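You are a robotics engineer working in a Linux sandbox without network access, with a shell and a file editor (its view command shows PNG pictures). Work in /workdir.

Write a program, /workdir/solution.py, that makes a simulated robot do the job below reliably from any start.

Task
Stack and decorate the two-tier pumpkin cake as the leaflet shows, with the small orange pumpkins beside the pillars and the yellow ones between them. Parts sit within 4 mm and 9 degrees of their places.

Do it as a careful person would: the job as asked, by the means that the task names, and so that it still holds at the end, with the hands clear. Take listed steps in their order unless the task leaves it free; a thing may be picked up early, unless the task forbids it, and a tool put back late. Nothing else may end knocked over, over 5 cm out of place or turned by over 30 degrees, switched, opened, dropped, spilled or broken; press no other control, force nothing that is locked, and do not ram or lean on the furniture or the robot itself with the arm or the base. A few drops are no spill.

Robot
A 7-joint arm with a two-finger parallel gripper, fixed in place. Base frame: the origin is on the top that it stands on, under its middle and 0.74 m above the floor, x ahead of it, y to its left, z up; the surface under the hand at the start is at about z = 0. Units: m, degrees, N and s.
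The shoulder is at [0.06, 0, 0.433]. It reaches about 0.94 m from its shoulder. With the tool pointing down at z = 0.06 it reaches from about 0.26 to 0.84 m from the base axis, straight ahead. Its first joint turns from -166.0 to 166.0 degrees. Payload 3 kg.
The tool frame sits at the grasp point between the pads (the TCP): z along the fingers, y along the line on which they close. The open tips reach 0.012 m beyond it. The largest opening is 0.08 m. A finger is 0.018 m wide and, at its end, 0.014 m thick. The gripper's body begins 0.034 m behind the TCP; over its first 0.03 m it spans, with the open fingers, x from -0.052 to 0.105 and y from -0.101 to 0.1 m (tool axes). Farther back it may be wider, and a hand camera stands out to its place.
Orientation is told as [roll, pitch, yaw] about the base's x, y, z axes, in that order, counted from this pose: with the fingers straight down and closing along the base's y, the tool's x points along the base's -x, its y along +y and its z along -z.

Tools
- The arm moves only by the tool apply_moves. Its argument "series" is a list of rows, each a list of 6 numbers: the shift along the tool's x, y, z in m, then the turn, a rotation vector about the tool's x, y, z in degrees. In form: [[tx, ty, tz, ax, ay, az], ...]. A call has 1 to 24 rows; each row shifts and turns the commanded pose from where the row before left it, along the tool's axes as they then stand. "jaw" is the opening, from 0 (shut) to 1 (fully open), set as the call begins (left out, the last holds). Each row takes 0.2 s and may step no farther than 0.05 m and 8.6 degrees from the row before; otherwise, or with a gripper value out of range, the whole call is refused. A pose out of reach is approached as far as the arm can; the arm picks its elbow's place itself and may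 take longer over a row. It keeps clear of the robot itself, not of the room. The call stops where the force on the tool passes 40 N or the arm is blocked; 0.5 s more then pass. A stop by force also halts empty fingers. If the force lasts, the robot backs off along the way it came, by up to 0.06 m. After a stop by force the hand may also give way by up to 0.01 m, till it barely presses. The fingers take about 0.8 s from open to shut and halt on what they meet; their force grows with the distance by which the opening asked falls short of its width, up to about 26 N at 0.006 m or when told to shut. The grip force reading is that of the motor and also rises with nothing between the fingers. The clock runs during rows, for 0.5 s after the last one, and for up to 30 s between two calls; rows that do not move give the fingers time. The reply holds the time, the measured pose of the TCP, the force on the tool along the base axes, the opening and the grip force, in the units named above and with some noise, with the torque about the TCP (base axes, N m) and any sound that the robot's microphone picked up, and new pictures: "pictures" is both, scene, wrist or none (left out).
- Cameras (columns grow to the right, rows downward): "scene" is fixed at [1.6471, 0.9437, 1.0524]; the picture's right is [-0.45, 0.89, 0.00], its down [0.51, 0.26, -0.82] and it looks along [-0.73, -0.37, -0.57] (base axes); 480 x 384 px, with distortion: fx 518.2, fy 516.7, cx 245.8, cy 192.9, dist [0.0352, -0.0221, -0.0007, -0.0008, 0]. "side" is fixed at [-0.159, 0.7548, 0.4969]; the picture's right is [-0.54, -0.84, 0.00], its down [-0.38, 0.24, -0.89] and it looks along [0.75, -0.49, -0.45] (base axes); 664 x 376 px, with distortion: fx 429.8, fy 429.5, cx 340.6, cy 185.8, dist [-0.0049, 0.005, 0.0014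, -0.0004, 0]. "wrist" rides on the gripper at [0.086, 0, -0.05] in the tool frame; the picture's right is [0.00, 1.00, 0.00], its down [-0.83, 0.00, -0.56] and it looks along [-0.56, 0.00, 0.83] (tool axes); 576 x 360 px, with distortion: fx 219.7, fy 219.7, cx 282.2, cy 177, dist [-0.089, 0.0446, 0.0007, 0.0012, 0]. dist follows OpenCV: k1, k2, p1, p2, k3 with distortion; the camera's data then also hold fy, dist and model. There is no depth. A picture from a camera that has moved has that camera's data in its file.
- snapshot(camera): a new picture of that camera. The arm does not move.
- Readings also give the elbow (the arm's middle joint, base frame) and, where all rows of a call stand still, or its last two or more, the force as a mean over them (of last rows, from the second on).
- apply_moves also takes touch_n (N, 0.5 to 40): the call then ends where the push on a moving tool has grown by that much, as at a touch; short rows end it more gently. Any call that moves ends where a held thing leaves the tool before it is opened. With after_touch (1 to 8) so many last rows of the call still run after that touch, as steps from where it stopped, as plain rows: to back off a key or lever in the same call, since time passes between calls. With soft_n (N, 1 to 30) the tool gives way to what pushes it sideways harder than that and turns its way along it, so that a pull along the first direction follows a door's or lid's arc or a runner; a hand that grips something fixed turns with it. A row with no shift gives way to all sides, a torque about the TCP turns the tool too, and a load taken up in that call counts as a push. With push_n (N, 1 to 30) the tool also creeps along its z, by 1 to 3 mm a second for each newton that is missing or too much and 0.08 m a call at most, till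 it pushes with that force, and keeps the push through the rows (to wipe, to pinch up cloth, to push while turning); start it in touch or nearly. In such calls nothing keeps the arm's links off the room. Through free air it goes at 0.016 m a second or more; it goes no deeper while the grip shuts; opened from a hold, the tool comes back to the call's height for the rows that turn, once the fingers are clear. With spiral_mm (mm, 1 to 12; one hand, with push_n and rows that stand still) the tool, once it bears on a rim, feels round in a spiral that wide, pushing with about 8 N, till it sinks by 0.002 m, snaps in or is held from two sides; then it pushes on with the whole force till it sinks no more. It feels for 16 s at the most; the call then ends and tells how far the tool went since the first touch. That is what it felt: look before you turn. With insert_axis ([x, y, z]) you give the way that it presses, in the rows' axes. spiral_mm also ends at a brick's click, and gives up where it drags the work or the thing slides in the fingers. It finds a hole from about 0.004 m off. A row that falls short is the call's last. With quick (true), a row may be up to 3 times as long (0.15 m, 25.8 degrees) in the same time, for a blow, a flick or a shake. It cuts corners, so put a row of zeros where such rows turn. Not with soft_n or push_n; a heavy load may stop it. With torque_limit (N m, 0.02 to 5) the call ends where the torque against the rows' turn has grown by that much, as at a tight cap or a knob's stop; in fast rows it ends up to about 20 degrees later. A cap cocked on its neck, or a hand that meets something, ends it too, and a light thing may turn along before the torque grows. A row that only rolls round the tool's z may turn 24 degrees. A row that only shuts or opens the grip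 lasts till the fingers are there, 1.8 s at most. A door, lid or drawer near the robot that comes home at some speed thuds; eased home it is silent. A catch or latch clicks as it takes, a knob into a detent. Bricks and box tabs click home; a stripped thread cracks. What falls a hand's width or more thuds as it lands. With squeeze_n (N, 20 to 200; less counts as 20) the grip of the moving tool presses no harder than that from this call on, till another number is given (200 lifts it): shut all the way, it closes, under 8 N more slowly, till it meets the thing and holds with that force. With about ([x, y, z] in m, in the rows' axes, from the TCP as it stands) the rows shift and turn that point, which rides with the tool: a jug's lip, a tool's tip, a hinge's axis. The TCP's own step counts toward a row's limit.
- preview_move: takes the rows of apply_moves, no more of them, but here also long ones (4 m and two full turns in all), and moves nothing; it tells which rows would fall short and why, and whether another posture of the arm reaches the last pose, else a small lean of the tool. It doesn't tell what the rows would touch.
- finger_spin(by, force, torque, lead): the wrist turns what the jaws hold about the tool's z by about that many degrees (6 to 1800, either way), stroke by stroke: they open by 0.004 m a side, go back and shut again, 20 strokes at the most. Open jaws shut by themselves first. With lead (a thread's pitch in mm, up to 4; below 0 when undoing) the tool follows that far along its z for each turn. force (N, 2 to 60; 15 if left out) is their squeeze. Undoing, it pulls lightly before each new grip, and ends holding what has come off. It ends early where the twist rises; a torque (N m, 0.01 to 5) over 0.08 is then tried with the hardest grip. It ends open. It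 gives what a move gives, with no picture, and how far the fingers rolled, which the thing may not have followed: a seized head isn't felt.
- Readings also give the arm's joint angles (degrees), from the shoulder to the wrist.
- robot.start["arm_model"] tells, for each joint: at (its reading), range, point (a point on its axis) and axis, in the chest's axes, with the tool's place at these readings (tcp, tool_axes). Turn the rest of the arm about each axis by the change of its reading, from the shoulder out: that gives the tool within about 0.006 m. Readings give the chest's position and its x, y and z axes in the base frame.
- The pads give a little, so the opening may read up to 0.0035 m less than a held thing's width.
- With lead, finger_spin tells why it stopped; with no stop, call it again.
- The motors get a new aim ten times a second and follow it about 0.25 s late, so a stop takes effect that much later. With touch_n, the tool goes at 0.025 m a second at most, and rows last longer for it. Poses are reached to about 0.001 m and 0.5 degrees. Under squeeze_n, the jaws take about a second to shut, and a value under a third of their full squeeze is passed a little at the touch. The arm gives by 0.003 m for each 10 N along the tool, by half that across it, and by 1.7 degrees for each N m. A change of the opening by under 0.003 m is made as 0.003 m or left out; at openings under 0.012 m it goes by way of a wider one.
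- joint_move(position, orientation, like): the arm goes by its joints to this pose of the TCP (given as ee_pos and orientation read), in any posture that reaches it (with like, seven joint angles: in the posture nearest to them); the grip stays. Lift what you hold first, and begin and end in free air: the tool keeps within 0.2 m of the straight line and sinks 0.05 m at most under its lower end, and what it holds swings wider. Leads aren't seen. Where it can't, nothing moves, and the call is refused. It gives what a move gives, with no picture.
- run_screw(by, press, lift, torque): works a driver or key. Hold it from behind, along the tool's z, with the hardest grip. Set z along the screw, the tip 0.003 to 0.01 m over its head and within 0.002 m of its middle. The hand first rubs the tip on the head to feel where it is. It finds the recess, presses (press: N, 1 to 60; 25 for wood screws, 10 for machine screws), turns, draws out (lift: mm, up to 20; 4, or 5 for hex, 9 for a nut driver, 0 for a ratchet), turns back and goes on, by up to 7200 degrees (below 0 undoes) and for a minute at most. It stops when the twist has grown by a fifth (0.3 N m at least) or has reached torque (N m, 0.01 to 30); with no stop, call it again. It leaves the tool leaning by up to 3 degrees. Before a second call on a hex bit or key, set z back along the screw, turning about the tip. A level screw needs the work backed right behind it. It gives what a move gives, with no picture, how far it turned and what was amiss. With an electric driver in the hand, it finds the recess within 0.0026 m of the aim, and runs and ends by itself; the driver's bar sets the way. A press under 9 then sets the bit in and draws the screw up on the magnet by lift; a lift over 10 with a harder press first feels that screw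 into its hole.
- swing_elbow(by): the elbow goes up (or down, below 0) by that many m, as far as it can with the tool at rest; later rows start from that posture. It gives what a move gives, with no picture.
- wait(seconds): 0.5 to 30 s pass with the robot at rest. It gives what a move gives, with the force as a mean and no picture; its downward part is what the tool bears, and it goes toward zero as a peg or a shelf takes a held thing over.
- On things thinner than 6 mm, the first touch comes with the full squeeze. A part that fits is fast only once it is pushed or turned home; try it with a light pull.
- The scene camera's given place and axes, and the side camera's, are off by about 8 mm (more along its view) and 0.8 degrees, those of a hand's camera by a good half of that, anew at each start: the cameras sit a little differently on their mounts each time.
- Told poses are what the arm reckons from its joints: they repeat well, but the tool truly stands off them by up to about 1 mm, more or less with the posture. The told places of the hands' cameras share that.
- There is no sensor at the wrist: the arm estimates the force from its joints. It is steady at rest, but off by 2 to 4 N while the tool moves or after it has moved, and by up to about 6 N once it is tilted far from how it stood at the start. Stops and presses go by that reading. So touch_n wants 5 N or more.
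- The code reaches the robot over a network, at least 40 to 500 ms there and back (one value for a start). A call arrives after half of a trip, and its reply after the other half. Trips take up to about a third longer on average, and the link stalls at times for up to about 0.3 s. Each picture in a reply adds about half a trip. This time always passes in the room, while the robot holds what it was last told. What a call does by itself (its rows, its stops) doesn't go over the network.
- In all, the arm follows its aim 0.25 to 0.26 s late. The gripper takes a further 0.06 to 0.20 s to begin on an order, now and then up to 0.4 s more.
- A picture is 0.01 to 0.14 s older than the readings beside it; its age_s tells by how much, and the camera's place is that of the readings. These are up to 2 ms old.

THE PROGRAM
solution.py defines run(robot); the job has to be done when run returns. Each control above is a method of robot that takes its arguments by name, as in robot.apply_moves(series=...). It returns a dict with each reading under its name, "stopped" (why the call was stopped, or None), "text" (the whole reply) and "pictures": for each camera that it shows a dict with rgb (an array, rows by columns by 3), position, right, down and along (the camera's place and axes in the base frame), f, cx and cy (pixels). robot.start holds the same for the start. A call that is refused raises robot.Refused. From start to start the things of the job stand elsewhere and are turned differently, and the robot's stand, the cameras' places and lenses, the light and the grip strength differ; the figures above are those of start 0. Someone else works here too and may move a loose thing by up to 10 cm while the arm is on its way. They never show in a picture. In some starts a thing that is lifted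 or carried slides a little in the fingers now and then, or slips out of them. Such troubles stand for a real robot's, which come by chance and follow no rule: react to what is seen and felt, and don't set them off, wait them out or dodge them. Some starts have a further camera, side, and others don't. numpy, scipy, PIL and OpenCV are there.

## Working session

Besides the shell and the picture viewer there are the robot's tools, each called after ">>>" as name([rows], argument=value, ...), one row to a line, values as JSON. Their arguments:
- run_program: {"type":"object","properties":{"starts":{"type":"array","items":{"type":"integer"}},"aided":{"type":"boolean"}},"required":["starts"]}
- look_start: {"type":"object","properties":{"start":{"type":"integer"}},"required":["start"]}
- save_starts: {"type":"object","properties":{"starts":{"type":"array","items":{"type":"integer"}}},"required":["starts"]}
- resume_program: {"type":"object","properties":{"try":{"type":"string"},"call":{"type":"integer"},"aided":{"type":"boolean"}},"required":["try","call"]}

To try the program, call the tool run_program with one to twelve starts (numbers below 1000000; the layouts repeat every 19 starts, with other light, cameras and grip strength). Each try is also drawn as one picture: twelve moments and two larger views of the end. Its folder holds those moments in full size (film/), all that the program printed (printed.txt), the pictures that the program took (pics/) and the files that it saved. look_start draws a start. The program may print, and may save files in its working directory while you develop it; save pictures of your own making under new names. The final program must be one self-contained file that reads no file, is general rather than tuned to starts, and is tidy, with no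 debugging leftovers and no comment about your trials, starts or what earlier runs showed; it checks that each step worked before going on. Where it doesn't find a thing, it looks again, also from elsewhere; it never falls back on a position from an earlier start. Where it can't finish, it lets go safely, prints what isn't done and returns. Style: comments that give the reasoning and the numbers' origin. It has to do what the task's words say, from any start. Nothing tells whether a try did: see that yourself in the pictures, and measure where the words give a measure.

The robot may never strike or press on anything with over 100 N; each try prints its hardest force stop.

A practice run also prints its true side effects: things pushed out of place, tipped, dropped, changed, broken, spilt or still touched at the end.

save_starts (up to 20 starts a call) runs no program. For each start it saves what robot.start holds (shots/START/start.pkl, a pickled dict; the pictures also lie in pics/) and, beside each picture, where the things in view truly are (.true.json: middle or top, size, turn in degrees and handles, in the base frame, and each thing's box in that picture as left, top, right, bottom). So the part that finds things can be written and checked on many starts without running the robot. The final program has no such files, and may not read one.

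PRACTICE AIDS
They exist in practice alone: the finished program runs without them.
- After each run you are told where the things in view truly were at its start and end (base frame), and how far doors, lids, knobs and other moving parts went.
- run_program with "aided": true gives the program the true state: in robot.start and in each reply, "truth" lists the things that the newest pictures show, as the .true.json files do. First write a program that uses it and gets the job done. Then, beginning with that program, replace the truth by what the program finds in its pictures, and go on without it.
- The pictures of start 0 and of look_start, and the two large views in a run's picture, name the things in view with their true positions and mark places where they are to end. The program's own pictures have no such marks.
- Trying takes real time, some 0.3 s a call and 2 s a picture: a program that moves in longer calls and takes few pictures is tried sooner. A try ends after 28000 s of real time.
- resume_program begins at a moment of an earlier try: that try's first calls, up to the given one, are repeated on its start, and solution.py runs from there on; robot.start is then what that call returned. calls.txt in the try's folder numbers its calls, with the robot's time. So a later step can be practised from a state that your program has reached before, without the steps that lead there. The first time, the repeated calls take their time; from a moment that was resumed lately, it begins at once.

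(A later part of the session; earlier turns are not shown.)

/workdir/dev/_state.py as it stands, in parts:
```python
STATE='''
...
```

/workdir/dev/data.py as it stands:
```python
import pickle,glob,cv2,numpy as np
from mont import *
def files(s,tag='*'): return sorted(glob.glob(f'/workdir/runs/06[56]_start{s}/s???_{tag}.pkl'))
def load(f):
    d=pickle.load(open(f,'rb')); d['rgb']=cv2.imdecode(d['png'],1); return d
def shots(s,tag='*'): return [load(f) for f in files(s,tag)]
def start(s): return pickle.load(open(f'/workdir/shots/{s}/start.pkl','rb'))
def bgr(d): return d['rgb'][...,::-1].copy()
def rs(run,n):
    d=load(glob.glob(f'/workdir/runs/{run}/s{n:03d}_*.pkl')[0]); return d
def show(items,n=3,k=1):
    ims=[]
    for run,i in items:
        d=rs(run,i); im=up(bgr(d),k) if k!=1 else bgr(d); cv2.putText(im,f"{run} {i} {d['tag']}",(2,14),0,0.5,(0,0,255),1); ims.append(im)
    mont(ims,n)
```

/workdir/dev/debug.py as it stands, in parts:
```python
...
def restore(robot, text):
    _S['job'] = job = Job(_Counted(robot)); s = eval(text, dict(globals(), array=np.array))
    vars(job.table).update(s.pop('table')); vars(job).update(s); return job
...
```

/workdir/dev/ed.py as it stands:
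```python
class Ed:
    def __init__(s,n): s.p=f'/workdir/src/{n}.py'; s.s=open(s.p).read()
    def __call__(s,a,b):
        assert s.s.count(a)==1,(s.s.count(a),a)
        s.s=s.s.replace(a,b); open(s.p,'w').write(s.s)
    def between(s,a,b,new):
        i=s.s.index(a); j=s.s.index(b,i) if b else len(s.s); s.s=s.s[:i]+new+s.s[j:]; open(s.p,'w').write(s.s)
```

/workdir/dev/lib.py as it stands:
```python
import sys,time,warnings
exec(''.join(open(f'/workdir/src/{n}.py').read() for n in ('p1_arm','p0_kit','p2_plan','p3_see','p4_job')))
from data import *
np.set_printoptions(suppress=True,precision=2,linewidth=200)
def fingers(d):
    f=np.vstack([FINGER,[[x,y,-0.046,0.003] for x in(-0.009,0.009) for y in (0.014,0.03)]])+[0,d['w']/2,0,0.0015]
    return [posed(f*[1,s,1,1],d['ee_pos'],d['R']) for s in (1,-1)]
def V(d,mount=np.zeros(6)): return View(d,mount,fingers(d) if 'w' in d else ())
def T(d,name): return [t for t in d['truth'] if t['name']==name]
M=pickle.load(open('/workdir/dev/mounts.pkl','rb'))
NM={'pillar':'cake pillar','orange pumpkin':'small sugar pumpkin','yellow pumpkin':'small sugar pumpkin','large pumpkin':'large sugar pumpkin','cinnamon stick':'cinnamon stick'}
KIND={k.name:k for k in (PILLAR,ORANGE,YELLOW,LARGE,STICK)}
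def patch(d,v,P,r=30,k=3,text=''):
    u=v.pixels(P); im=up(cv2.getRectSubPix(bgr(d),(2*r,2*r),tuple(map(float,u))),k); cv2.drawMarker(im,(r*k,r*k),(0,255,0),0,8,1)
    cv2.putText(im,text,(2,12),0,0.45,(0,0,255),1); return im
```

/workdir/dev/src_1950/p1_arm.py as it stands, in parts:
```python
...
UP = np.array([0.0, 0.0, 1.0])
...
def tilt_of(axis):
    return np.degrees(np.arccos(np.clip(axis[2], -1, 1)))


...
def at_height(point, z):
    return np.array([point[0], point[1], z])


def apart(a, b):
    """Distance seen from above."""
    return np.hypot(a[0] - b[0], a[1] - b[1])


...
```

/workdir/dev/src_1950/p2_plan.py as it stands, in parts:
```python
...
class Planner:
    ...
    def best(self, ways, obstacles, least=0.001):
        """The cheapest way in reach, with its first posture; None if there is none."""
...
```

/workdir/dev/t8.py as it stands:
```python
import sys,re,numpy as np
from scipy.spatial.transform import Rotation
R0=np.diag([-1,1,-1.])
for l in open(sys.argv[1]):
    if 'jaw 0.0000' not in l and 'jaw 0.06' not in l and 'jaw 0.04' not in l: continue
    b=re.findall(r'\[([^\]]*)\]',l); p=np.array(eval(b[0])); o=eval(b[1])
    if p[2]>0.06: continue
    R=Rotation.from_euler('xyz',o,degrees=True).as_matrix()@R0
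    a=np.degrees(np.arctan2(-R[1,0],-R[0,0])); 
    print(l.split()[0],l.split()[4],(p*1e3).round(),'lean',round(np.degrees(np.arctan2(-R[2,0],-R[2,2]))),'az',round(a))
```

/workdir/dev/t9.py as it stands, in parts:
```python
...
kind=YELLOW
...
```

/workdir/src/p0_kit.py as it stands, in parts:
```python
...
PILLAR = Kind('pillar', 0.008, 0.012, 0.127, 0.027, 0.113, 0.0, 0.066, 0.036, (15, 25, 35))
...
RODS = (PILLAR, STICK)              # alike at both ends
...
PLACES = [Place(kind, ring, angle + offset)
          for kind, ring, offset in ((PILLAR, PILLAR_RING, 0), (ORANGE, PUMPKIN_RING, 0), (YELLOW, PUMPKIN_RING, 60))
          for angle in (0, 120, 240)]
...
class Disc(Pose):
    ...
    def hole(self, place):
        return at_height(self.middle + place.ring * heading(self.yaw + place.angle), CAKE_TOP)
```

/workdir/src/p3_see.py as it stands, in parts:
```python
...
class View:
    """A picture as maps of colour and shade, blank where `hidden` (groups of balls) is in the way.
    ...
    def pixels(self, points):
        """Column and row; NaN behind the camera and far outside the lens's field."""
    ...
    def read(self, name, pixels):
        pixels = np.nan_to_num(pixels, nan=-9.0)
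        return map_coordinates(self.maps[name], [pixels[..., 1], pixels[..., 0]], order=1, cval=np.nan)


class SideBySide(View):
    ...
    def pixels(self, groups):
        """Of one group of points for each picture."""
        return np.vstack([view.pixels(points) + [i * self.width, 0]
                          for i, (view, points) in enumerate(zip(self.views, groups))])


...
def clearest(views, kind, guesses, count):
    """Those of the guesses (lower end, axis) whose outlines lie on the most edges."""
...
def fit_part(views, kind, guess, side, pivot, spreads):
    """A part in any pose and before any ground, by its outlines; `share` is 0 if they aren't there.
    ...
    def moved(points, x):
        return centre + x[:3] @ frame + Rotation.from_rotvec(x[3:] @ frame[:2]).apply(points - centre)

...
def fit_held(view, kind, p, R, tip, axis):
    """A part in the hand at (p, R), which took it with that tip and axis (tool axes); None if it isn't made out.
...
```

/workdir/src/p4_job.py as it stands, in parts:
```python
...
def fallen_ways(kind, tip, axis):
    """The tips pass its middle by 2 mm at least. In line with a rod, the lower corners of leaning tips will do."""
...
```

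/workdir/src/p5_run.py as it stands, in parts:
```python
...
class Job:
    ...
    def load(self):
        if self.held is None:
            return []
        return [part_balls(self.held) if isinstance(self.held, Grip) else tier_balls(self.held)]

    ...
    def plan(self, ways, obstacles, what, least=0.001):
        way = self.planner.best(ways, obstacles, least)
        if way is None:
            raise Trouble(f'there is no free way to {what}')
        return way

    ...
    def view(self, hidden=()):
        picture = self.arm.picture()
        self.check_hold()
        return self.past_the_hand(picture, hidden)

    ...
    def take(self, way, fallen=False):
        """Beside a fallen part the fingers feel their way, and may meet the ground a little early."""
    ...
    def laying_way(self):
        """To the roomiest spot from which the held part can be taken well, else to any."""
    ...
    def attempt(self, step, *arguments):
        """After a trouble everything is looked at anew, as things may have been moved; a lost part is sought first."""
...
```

```bash
cd /workdir/dev; python3 - <<'EOF'
from ed import *
e=Ed('p5_run')
e("""        blue = np.any([view.read('blue', view.pixels(near)) > 0.5 for view in views], axis=0)
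""","""        blue = sum(view.read('blue', view.pixels(near)) > 0.5 for view in views) > 1    # one view also shows its side
""")
e("""        way = self.plan(fallen_ways(kind, tip, axis), things, f'the fallen {kind.name}', least=0.0)
""","""        ways = list(fallen_ways(kind, tip, axis))       # at need the margin in the hand's model is used up
        way = self.planner.best(ways, things, 0.0) or self.plan(ways, things, f'the fallen {kind.name}', least=-0.003)
""")
EOF
sed -i "s/^blue=.*/blue=sum(v.read('blue',v.pixels(near))>0.5 for v in views)>1/; s/n>12/n>7/" t9.py; python3 t9.py; python3 - <<'EOF'
from lib import *
for i in (17,18):
    d=rs('221_start328',i); print(i,d['tag'],d['w'],d['held'] and (d['held'][1]*1e3,d['held'][2]*57.3))
d=rs('221_start328',17)
for t in T(d,'small sugar pumpkin'):
    if np.linalg.norm(t['centre']-d['ee_pos'])<0.05: print(t, d['R'].T@(t['centre']-d['ee_pos'])*1e3)
show([('221_start328',17)],1,2)
EOF
awk '$1>=127 && $1<=138 || $1>=177 && $1<=185' ../runs/221_start328/all.txt | cut -c1-130
```

```text
[350.79 -66.37   0.11] [ 0.11 -0.89  0.44] -82.97087315923618
3.2 yaw -13 lean 18 z 23 op 31 False [' 12r22 f 33', '  3r4  f  9']
2.9 yaw -13 lean 18 z 24 op 31 False [' 13r22 f 34', '  3r4  f 10']
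2.8 yaw -13 lean 12 z 23 op 31 False [' 17r103f 34', '  3r103f 10']
2.7 yaw -13 lean 12 z 24 op 31 False [' 17r22 f 35', '  3r4  f 11']
-2.0 yaw -83 lean 24 z 22 op 35 50 ['  5r22 f 31', ' -2r4  f  8']
-2.0 yaw 97 lean -24 z 22 op 35 51 ['  5r22 f 31', ' -2r4  f  8']
-2.2 yaw -83 lean 18 z 24 op 41 56 [' 13r103f 34', ' -2r4  f 10']
50 7650
17 sightheldpart 0.0242 (array([-8.28,  0.  , 30.91]), array([ 14.83,   0.  , -55.35]))
18 overview 0.0242 (array([-8.95,  0.31, 25.27]), array([ 24.93,  -0.23, -51.59]))
{'name': 'small sugar pumpkin', 'centre': [0.471, 0.164, 0.156], 'size': [0.025, 0.025, 0.044], 'yaw': 27.0, 'tilt': 0, 'foot_top_z': [0.134, 0.178]} [-1.42  0.26 10.08]
127 apply 1  214.8 [0.2218, 0.4206, 0.0848] [0.0, 15.0, 104.7] [0.2, 2.4, -2.1] 0.0242 16.1  [69, 32, 0, 134, -19, 28, -17]
128 joint 0  216.2 [0.2501, 0.392, 0.0852] [-0.8, 13.5, 86.3] [0.7, 1.2, 1.0] 0.0242 16.0  [66, 30, -1, 137, -12, 25, -10]
129 joint 0  217.3 [0.277, 0.3634, 0.0854] [-1.3, 12.3, 67.8] [1.9, 1.3, -2.2] 0.0242 15.6  [60, 29, 0, 140, -8, 23, -1]
130 joint 0  218.3 [0.3057, 0.3347, 0.1] [-1.1, 11.3, 49.5] [1.8, 2.0, -0.7] 0.0242 15.7  [55, 26, -1, 143, 0, 23, 4]
131 joint 0  219.4 [0.3324, 0.3059, 0.1294] [-0.7, 10.6, 31.3] [1.5, 0.9, 0.0] 0.0244 16.1  [48, 20, 0, 146, 6, 25, 11]
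132 joint 0  220.5 [0.3606, 0.2771, 0.1298] [-0.3, 10.5, 12.9] [-0.4, 2.3, 1.0] 0.0242 15.9  [44, 20, -2, 146, 14, 24, 17]
133 joint 0  221.6 [0.3888, 0.2482, 0.1502] [0.4, 11.1, -5.4] [1.7, 2.5, -0.5] 0.0244 16.4  [36, 16, 0, 147, 18, 26, 25]
134 joint 0  222.6 [0.4166, 0.2202, 0.1601] [0.4, 12.0, -23.3] [2.1, 2.7, -0.5] 0.0242 16.1  [33, 15, -2, 146, 23, 27, 33]
135 joint 0  223.7 [0.4437, 0.1911, 0.1594] [0.6, 13.5, -41.7] [-0.8, 1.9, 0.9] 0.0244 16.4  [25, 16, 0, 145, 30, 26, 40]
136 joint 0  224.8 [0.4716, 0.1625, 0.166] [0.0, 15.0, -59.8] [-0.5, 3.9, -1.2] 0.0242 15.6  [20, 16, 1, 144, 34, 27, 49]
137 apply 1  225.7 [0.4714, 0.1628, 0.1661] [0.0, 15.0, -59.7] [-0.4, 3.9, -1.2] 0.0242 16.3  [20, 16, 1, 144, 34, 27, 49]
138 joint 0  227.4 [0.4715, 0.1628, 0.1716] [0.0, 15.0, -59.7] [0.0, 2.6, -1.8] 0.0242 15.7  [20, 15, 0, 144, 33, 27, 49]
177 joint 0  272.2 [0.2217, 0.3167, 0.2198] [0.5, 17.0, 21.8] [1.7, 3.0, -0.8] 0.0242 15.8  [53, -1, 7, 155, 17, 40, 24]
178 joint 0  273.4 [0.2229, 0.3287, 0.1834] [0.3, 16.2, 28.9] [0.2, 1.9, -1.3] 0.0242 15.4  [54, 7, 8, 153, 14, 35, 20]
179 joint 0  274.5 [0.2224, 0.3366, 0.1447] [0.1, 15.3, 36.2] [1.6, 1.5, -0.1] 0.0242 16.2  [60, 15, 2, 150, 13, 29, 15]
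180 joint 0  275.6 [0.2195, 0.3406, 0.104] [-0.3, 14.7, 43.9] [0.9, 3.3, 0.0] 0.0242 15.7  [65, 23, 0, 148, 12, 24, 9]
181 joint 0  276.9 [0.2212, 0.3793, 0.1035] [-1.2, 13.9, 73.5] [-0.4, 0.3, -1.5] 0.0242 15.5  [69, 26, -2, 142, -4, 26, -2]
182 joint 0  278.2 [0.2221, 0.4179, 0.0944] [-0.2, 15.0, 104.9] [0.3, -0.3, -0.6] 0.0242 15.9  [69, 30, 1, 135, -19, 29, -17]
183 joint 0  279.2 [0.2225, 0.418, 0.0788] [-0.2, 15.0, 104.7] [-0.3, 1.9, 1.1] 0.0245 0.1  [69, 33, 0, 134, -20, 27, -16]
184 apply 3  279.8 [0.2223, 0.4182, 0.0777] [-0.2, 15.0, 104.8] [-0.1, 2.3, 0.7] 0.0058 0.1 stopped in row 1: the held thing left 
185 apply 3 jaw 0.0400 281.8 [0.2223, 0.4182, 0.0776] [-0.2, 15.0, 104.9] [-0.3, 2.4, 0.9] 0.04 0.0  [69, 33, 0, 134, -20, 27, -16
```

View /workdir/dev/a.png

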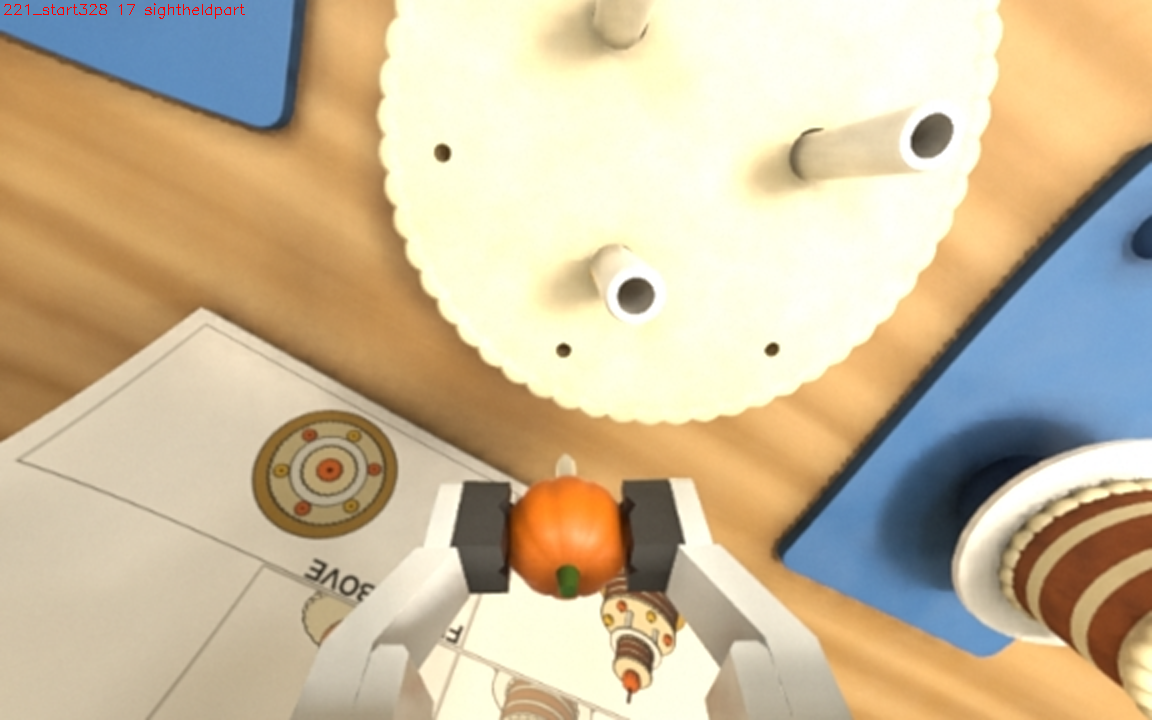

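```bash
cd /workdir/dev; cat > t7.py <<'EOF'
from lib import *
import glob,collections
rows=[]
for f in sorted(glob.glob('../runs/*/s*_sightheld*.pkl')):
    d=pickle.load(open(f,'rb'))
    if not d.get('truth') or not d.get('held') or not isinstance(d['held'][0],str): continue
    name,tip,axis=d['held']; k=KIND[name]
    if k is PILLAR: continue
    m=d['ee_pos']+d['R']@(tip+axis*(k.top-k.foot)/2)
    c=[t for t in T(d,NM[name]) if np.linalg.norm(t['centre']-m)<0.03]
    if not c: continue
    t=min(c,key=lambda t:np.linalg.norm(t['centre']-m))
    rows.append((f,name,t['tilt']-tilt_of(d['R']@axis),(t['centre']-m)*1e3))
pickle.dump(rows,open('held_rows.pkl','wb'))
for nm in ('pumpkin','stick'):
    r=[x for x in rows if nm in x[1]]
    print(nm,len(r),sorted(collections.Counter(int(round(abs(x[2]))) for x in r).items()))
for f,n,t,e in rows:
    if abs(t)>5 or e[2]<-4: print(f[8:25],n[:6],round(t),e.round())
EOF
time python3 t7.py | cut -c1-200 | head -70
```

```text
pumpkin 982 [(0, 709), (1, 203), (2, 52), (3, 7), (4, 3), (5, 1), (6, 3), (7, 1), (9, 1), (11, 1), (12, 1)]
stick 128 [(0, 110), (1, 11), (2, 4), (3, 2), (6, 1)]
171_start14/s052_ cinnam 6 [-0. -1.  2.]
171_start25/s033_ yellow 12 [-2.  0. -4.]
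190_start210/s030 yellow 6 [ 1.  1. -1.]
190_start210/s051 cinnam 1 [-1. -1. -4.]
190_start211/s032 yellow 0 [-2. -1. -4.]
205_start256/s027 yellow 6 [0. 1. 1.]
209_start277/s032 yellow 1 [-1.  1. -9.]
217_start305/s029 yellow 11 [ 0.  2. -4.]
218_start298/s076 large  9 [-0.  2.  0.]
220_start321/s033 yellow 7 [ 0.  1. -4.]
220_start321/s035 yellow 6 [ 0.  1. -3.]
real	0m2.043s
user	0m0.908s
sys	0m0.265s
```

```bash
cd /workdir/dev; cat > t6b.py <<'EOF'
from lib import *
import multiprocessing as mp
rows=pickle.load(open('held_rows.pkl','rb'))
def fit_new(view,kind,p,R,tip,axis,spread):
    def refined(guess): return fit_part([view], kind, guess, R[:, 1], -tip @ axis, [0.001, 0.0007, 0.002, 0.01, spread])
    slides = np.arange(-0.002, kind.top - kind.grip + 0.012, 0.001)
    guesses = [(p + R @ (tip - slide * axis), R @ axis) for slide in slides]
    fits = map(refined, [(p + R @ tip, R @ axis)] + clearest([view], kind, guesses, 3))
    best = max(fits, key=lambda fit: fit.share - np.linalg.norm(fit.tip - p - R @ tip) / 0.15)
    return best if best.share > 0.6 else None
def one(r):
    d=load(r[0]); name,tip,axis=d['held']; k=KIND[name]; p,R=d['ee_pos'],d['R']
    if tilt_of(R@axis)>3 or abs(r[2])>2.5: return None
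    true=p+R@(tip+axis*(k.top-k.foot)/2)+r[3]/1e3-UP*(k.top-k.foot)/2
    v=View(d,d['mount']); out=[]
    for f in (fit_held(v,k,p,R,tip,axis),fit_new(v,k,p,R,tip,axis,0.04),fit_new(v,k,p,R,tip,axis,0.02)):
        t,a=(f.tip,f.axis) if f else (p+R@tip,R@axis)
        out.append([apart(t,true)*1e3,(t-true)[2]*1e3,tilt_of(a),f is None])
    out.append([apart(p+R@tip,true)*1e3,(p+R@tip-true)[2]*1e3,0,0])
    return r[0],name,out
sel=[r for r in rows if int(r[0][8:11])>=205 or abs(r[3][2])>2.5]
print(len(sel))
with mp.Pool(2) as P: res=[x for x in P.map(one,sel,8) if x]
pickle.dump(res,open('held_res.pkl','wb'))
for nm in ('orange','yellow','large','stick'):
    A=np.array([x[2] for x in res if nm in x[1]])
    print(nm,len(A))
    for j,l in enumerate(('old','new4','new2','none')):
        print('  ',l,'xy',np.percentile(A[:,j,0],[50,95,100]).round(1),'z',np.percentile(A[:,j,1],[0,5,50,95,100]).round(1),'tilt',np.percentile(A[:,j,2],[50,95,100]).round(1),'none',int(A[:,j,3].sum()))
EOF
time python3 t6b.py
```

```text
619
orange 227
   old xy [1.1 1.9 3.3] z [-0.7 -0.4  0.5  1.3  5.4] tilt [ 1.   1.7 10.8] none 0
   new4 xy [1.  1.9 2.6] z [-0.8 -0.5  0.4  1.3  2.1] tilt [0.9 1.6 2.1] none 0
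   new2 xy [1.  2.  2.6] z [-0.8 -0.5  0.4  1.3  2.1] tilt [0.9 1.6 2.1] none 0
   none xy [0.9 1.9 2.9] z [-1.1 -0.9  0.   0.7  3.3] tilt [0. 0. 0.] none 0
yellow 231
   old xy [1.1 2.2 5.3] z [-0.6 -0.3  0.6  1.4  5.5] tilt [ 1.1  2.3 12.2] none 0
   new4 xy [1.  2.1 2.8] z [-0.8 -0.3  0.5  1.3  1.6] tilt [0.9 1.7 3.7] none 0
   new2 xy [1.  2.1 2.8] z [-0.8 -0.3  0.5  1.3  1.6] tilt [0.9 1.7 3.7] none 0
   none xy [0.8 2.1 3.3] z [-1.3 -0.8  0.   0.9  9.2] tilt [0. 0. 0.] none 0
large 74
   old xy [1.  2.  3.9] z [-1.   0.5  1.2  1.9  2.1] tilt [1.1 1.8 3.2] none 0
   new4 xy [1.  2.  3.9] z [-1.   0.4  1.2  1.9  2.1] tilt [1.  1.6 3.2] none 0
   new2 xy [1.  1.9 3.9] z [-1.3  0.4  1.2  1.9  2.1] tilt [0.9 1.5 2.6] none 0
   none xy [0.8 1.9 2.4] z [-1.7 -0.9 -0.   0.6  1.5] tilt [0. 0. 0.] none 0
stick 73
   old xy [ 1.   1.8 15.7] z [-15.   -3.    0.2   2.8   3.6] tilt [ 0.8  2.1 16.8] none 0
   new4 xy [1.  1.8 2.3] z [-3.6 -2.6  0.2  2.8  3.6] tilt [0.8 1.8 2.4] none 0
   new2 xy [1.  1.7 2.3] z [-3.2 -2.2  0.4  2.8  3.3] tilt [0.8 1.6 2. ] none 0
   none xy [0.9 1.9 2.3] z [-1.  -0.9  0.1  0.9  4.4] tilt [0. 0. 0.] none 0
real	3m48.788s
user	7m25.026s
sys	0m3.608s
```

```bash
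cd /workdir/dev; python3 - <<'EOF'
from ed import *
e=Ed('p5_run')
e("""            # A rod's lean is measured to 2.5 degrees only, a pumpkin's to 7; set by a false lean, it binds in its hole.
""","""            # The lean is measured to 2.5 degrees only, and a pillar that is set by that much binds in its hole.
""")
e("np.cos(np.radians(4 if kind in RODS else 8)) else seen","np.cos(np.radians(4)) else seen")
e=Ed('p3_see')
e("""    Slid and pitched along the line of sight it looks much the same, so a change has to earn its
    place: by a tenth more of the outline for each 15 mm that the tip would have moved.
""","""    Only a pillar is long enough to pitch by much. A slide along the line of sight hardly shows, so
    it has to earn its place: by a tenth more of the outline for each 15 mm.
""")
e.between("    side_on = abs(","    fits = map(refined","""    guesses = [(p + R @ (tip - slide * axis), R @ axis) for slide in slides]
""")
EOF
grep -n "^def fit_held" -A22 ../src/p3_see.py; cd ..; cat > dev/e.py <<'EOF'
QUIET=False
def run(robot):
    job=restore(robot,STATE); job.doubted=[]
    job.attempt(job.add_part,PLACES[-1])
EOF
sh dev/mkr.sh runs/221_start324/state322_add_part.txt dev/e.py
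```

```text
435:def fit_held(view, kind, p, R, tip, axis):
436-    """A part in the hand at (p, R), which took it with that tip and axis (tool axes); None if it isn't made out.
437-
438-    Only a pillar is long enough to pitch by much. A slide along the line of sight hardly shows, so
439-    it has to earn its place: by a tenth more of the outline for each 15 mm.
440-    """
441-    def refined(guess):
442-        return fit_part([view], kind, guess, R[:, 1], -tip @ axis, [0.001, 0.0007, 0.002, 0.01, 0.04])
443-
444-    if kind is PILLAR:
445-        # Before overexposed icing its lower end fades away, and the rest of its outline misleads.
446-        glaring = np.any(view.read('B', view.pixels(p + R @ tip + circle(0.012, 0))) > 250)
447-        end, direction = pillar_ends(view, p, R, tip, axis, glaring)
448-        return PartFit(p + R @ end, R @ direction, 0.0) if glaring else refined((p + R @ end, R @ direction))
449-    slides = np.arange(-0.002, kind.top - kind.grip + 0.012, 0.001)
450-    guesses = [(p + R @ (tip - slide * axis), R @ axis) for slide in slides]
451-    fits = map(refined, [(p + R @ tip, R @ axis)] + clearest([view], kind, guesses, 3))
452-    best = max(fits, key=lambda fit: fit.share - np.linalg.norm(fit.tip - p - R @ tip) / 0.15)
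453-    return best if best.share > 0.6 else None
454-
455-
456-def rod_pattern(kind, z):
457-    """Lying along x. Nothing here is as rich in blue as a pillar, or as poor in it as the stick."""
```

>>> resume_program(try="221_start324", call=322, aided=true)

```text
start 324: the program ran to its end; ended at 901 s after 158 calls; force stops 0; side effects: none; picture: runs/222_start324/film.png
truly, at the start (base frame, m): cake pillar middle [0.724, -0.263, 0.07], turned 140.0 degrees; cake pillar middle [0.773, -0.305, 0.07], turned 140.0 degrees; cake pillar middle [0.823, -0.348, 0.07], turned 140.0 degrees; small sugar pumpkin middle [0.424, 0.072, 0.036], turned 138.0 degrees; small sugar pumpkin middle [0.376, 0.116, 0.036], turned 138.0 degrees; small sugar pumpkin middle [0.332, 0.068, 0.036], turned 138.0 degrees; small sugar pumpkin middle [0.38, 0.024, 0.036], turned 138.0 degrees; small sugar pumpkin middle [0.328, 0.16, 0.036], turned 138.0 degrees; small sugar pumpkin middle [0.284, 0.112, 0.036], turned 138.0 degrees; small cake tier middle [0.676, -0.42, 0.073], turned 140.0 degrees; large sugar pumpkin middle [0.297, -0.029, 0.041], turned 138.0 degrees; cinnamon stick middle [0.235, 0.028, 0.032], turned 138.0 degrees; large cake tier middle [0.474, -0.184, 0.039], turned 135.0 degrees; decoration board middle [0.302, 0.035, 0.017], turned 138.0 degrees
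truly, at the end (base frame, m): cake pillar middle [0.517, -0.196, 0.07], turned -115.0 degrees; cake pillar middle [0.462, -0.14, 0.07], turned -148.0 degrees; cake pillar middle [0.442, -0.216, 0.07], turned -143.0 degrees; small sugar pumpkin middle [0.552, -0.205, 0.08], turned 103.0 degrees; small sugar pumpkin middle [0.531, -0.127, 0.08], turned 122.0 degrees; small sugar pumpkin middle [0.417, -0.242, 0.08], turned -62.0 degrees; small sugar pumpkin middle [0.396, -0.163, 0.08], turned 93.0 degrees; small sugar pumpkin middle [0.453, -0.106, 0.08], turned 113.0 degrees; small sugar pumpkin middle [0.495, -0.262, 0.08], turned 42.0 degrees; small cake tier middle [0.676, -0.42, 0.073], turned 140.0 degrees; large sugar pumpkin middle [0.297, -0.029, 0.041], turned 138.0 degrees; cinnamon stick middle [0.235, 0.028, 0.032], turned 138.0 degrees; large cake tier middle [0.474, -0.184, 0.039], turned 135.0 degrees; tier board middle [0.699, -0.393, 0.026], turned 140.0 degrees; cake leaflet middle [0.275, -0.379, 0.133], turned 134.0 degrees; decoration board middle [0.302, 0.035, 0.017], turned 138.0 degrees
TROUBLE pick_up the fingers did not get down beside the yellow pumpkin
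TROUBLE pick the yellow pumpkin is not where it was
TROUBLE pick the yellow pumpkin is not where it was
TROUBLE pick_up there is no free way to the fallen yellow pumpkin
TROUBLE pick the yellow pumpkin is not where it was
TROUBLE pick_up the yellow pumpkin could not be taken the right way round
TROUBLE pick_up the yellow pumpkin is not in the fingers
```

```bash
cd /workdir; grep -v "back_off\|overview\|locate_cake" runs/222_start324/log.txt | cut -c1-190; awk '$1>=11 && $1<=17' runs/222_start324/all.txt | cut -c1-150; python3 dev/t8.py runs/222_start324/all.txt
```

```text
  507 c3 check_holders False 2
  528 c11 find_fallen yellow pumpkin (array([353.3, -86. ,   9.8]), 'err', array([-1.3,  1. ,  0.2]), 'tilt', 65, 66, 'share', np.float64(0.94))
  547 c15    STOP apply_moves stopped in row 9: the force on the tool changed by as much as was aske [0.0, 2.0, 1.4]
  549 c15 TROUBLE in pick_up the fingers did not get down beside the yellow pumpkin pic 4
  568 c24 look_at_boards [] 3 True pics 9
  574 c27 TROUBLE in pick the yellow pumpkin is not where it was pic 9
  592 c36 look_at_boards [] 3 True pics 14
  598 c39 TROUBLE in pick the yellow pumpkin is not where it was pic 14
  598 c39 check_holders False 2
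  623 c47 find_fallen yellow pumpkin (array([353.2, -85.9,   9.7]), 'err', array([-1.2,  0.9,  0.3]), 'tilt', 65, 66, 'share', np.float64(0.94))
  623 c47 TROUBLE in pick_up there is no free way to the fallen yellow pumpkin pic 18
  657 c55 look_at_boards [] 3 True pics 23
  663 c58 TROUBLE in pick the yellow pumpkin is not where it was pic 23
  663 c58 check_holders False 2
  688 c66 find_fallen yellow pumpkin (array([353.1, -86.1,   9.8]), 'err', array([-1.1,  1.1,  0.2]), 'tilt', 65, 66, 'share', np.float64(0.93))
  708 c70    STOP apply_moves stopped in row 9: the force on the tool changed by as much as was aske [-0.3, 2.4, 0.1]
  759 c96 put_back 
  759 c96 TROUBLE in pick_up the yellow pumpkin could not be taken the right way round pic 27
  759 c96 check_holders False 2
  782 c104 find_fallen yellow pumpkin (array([346.5, 115.1,  22.2]), 'err', array([-0.5,  0.9, -0.2]), 'tilt', 65, 66, 'share', np.float64(0.98))
  799 c111 TROUBLE in pick_up the yellow pumpkin is not in the fingers pic 31
  801 c112 check_holders False 2
  829 c120 find_fallen yellow pumpkin (array([347.7,  58.8,  21.8]), 'err', array([-0.7,  1.2,  0.2]), 'tilt', 65, 66, 'share', np.float64(0.98))
  850 c129 pick_up 0.0243 -41 [-21.1  -0.2  26.4]
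  874 c140 come_over (array([-0.9, -0.2,  2.1]), 2) slid [-0.6 -0.1 -1.3] [0. 0. 0.]
  900 c158 set_in [-0.   1.2] [0.058, 0.102] 0
11 apply 1  528.0 [0.3827, -0.0954, 0.1388] [0.1, 11.0, -15.2] [-0.4, 2.4, 0.4] 0.04 0.0  [-16, 12, 0, 159, 0, 20, -1]
12 apply 3 jaw 0.0410 542.9 [0.3827, -0.0954, 0.1388] [0.1, 11.0, -15.2] [-0.4, 2.5, 0.5] 0.04 0.0  [-16, 12, 0, 159, 0, 20, -1]
13 joint 0  545.5 [0.3517, -0.0751, 0.0767] [-0.1, -18.0, -82.4] [0.3, 1.8, 0.6] 0.04 0.0  [23, 34, -15, 165, 29, -20, 65]
14 apply 2  546.7 [0.353, -0.0849, 0.0438] [-0.2, -18.0, -82.3] [-0.1, 0.2, 1.4] 0.04 0.0  [16, 42, -12, 161, 25, -25, 67]
15 apply 9  549.3 [0.3544, -0.0913, 0.0264] [-0.3, -17.9, -82.3] [0.0, 2.0, 1.4] 0.04 0.0 stopped in row 9: the force on the tool  [14, 46, -11, 159, 
16 apply 8  551.7 [0.3544, -0.0911, 0.0666] [-0.2, -17.9, -82.3] [-0.5, 0.6, -0.9] 0.04 0.0  [18, 37, -14, 164, 26, -22, 64]
17 joint 0  555.2 [0.4984, -0.1712, 0.4141] [0.3, 18.1, 30.1] [0.2, 2.7, 0.7] 0.04 0.1  [-16, -5, 0, 125, -14, 73, -41]
73 0.0000 [354. -91.  26.] lean 18 az -82
94 0.0410 [339. 122.  41.] lean 17 az 140
111 0.0000 [340. 121.  26.] lean 6 az -40
127 0.0000 [350.  49.  28.] lean 24 az 103
```

```bash
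cd /workdir/dev; python3 - <<'EOF'
from ed import *
e=Ed('p5_run')
e("""        middle = at_height(tip + (kind.grip - kind.foot) * axis, 0)
        near =""","""        self.lost_at = middle = at_height(tip + (kind.grip - kind.foot) * axis, 0)
        near =""")
e("""        self.take(way, fallen=True)
        self.origin = self.laying_way() or self.origin
""","""        self.take(way, fallen=True)
        self.lost_at, self.origin = None, self.laying_way() or self.origin
""")
e("""# where a part left the hand, till it has been looked for""","""# where a part left the hand or was last seen lying""")
EOF
cd ..; grep -n "lost_at" src/p5_run.py | cut -c1-150; awk 'length>120{print FILENAME": "FNR}' src/*.py; echo "QUIET=False" > dev/e.py; sh dev/mk.sh dev/debug.py dev/e.py
```

```text
14:        self.lost_at = None     # where a part left the hand or was last seen lying
31:            self.held, self.lost_at = None, self.arm.p
224:            self.lost_at = spot
280:        spots, self.lost_at, tried = [self.lost_at] * (self.lost_at is not None) + 2 * spots, None, []
297:        self.lost_at = middle = at_height(tip + (kind.grip - kind.foot) * axis, 0)
308:        self.lost_at, self.origin = None, self.laying_way() or self.origin
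327:            if self.lost_at is not None and apart(self.lost_at, spot) > 0.03:
335:                    self.lost_at = None
441:        self.held = self.lost_at = None
461:                self.lost_at = hole
470:        if self.held is None and self.lost_at is None and any(kind is place.kind for kind, _ in self.table.waiting):
664:        self.held, self.lost_at = None, None if (arm.R @ planned.axis)[2] > 0.97 else arm.p
684:                if (failures or not self.table.patches) and self.lost_at is None:
```

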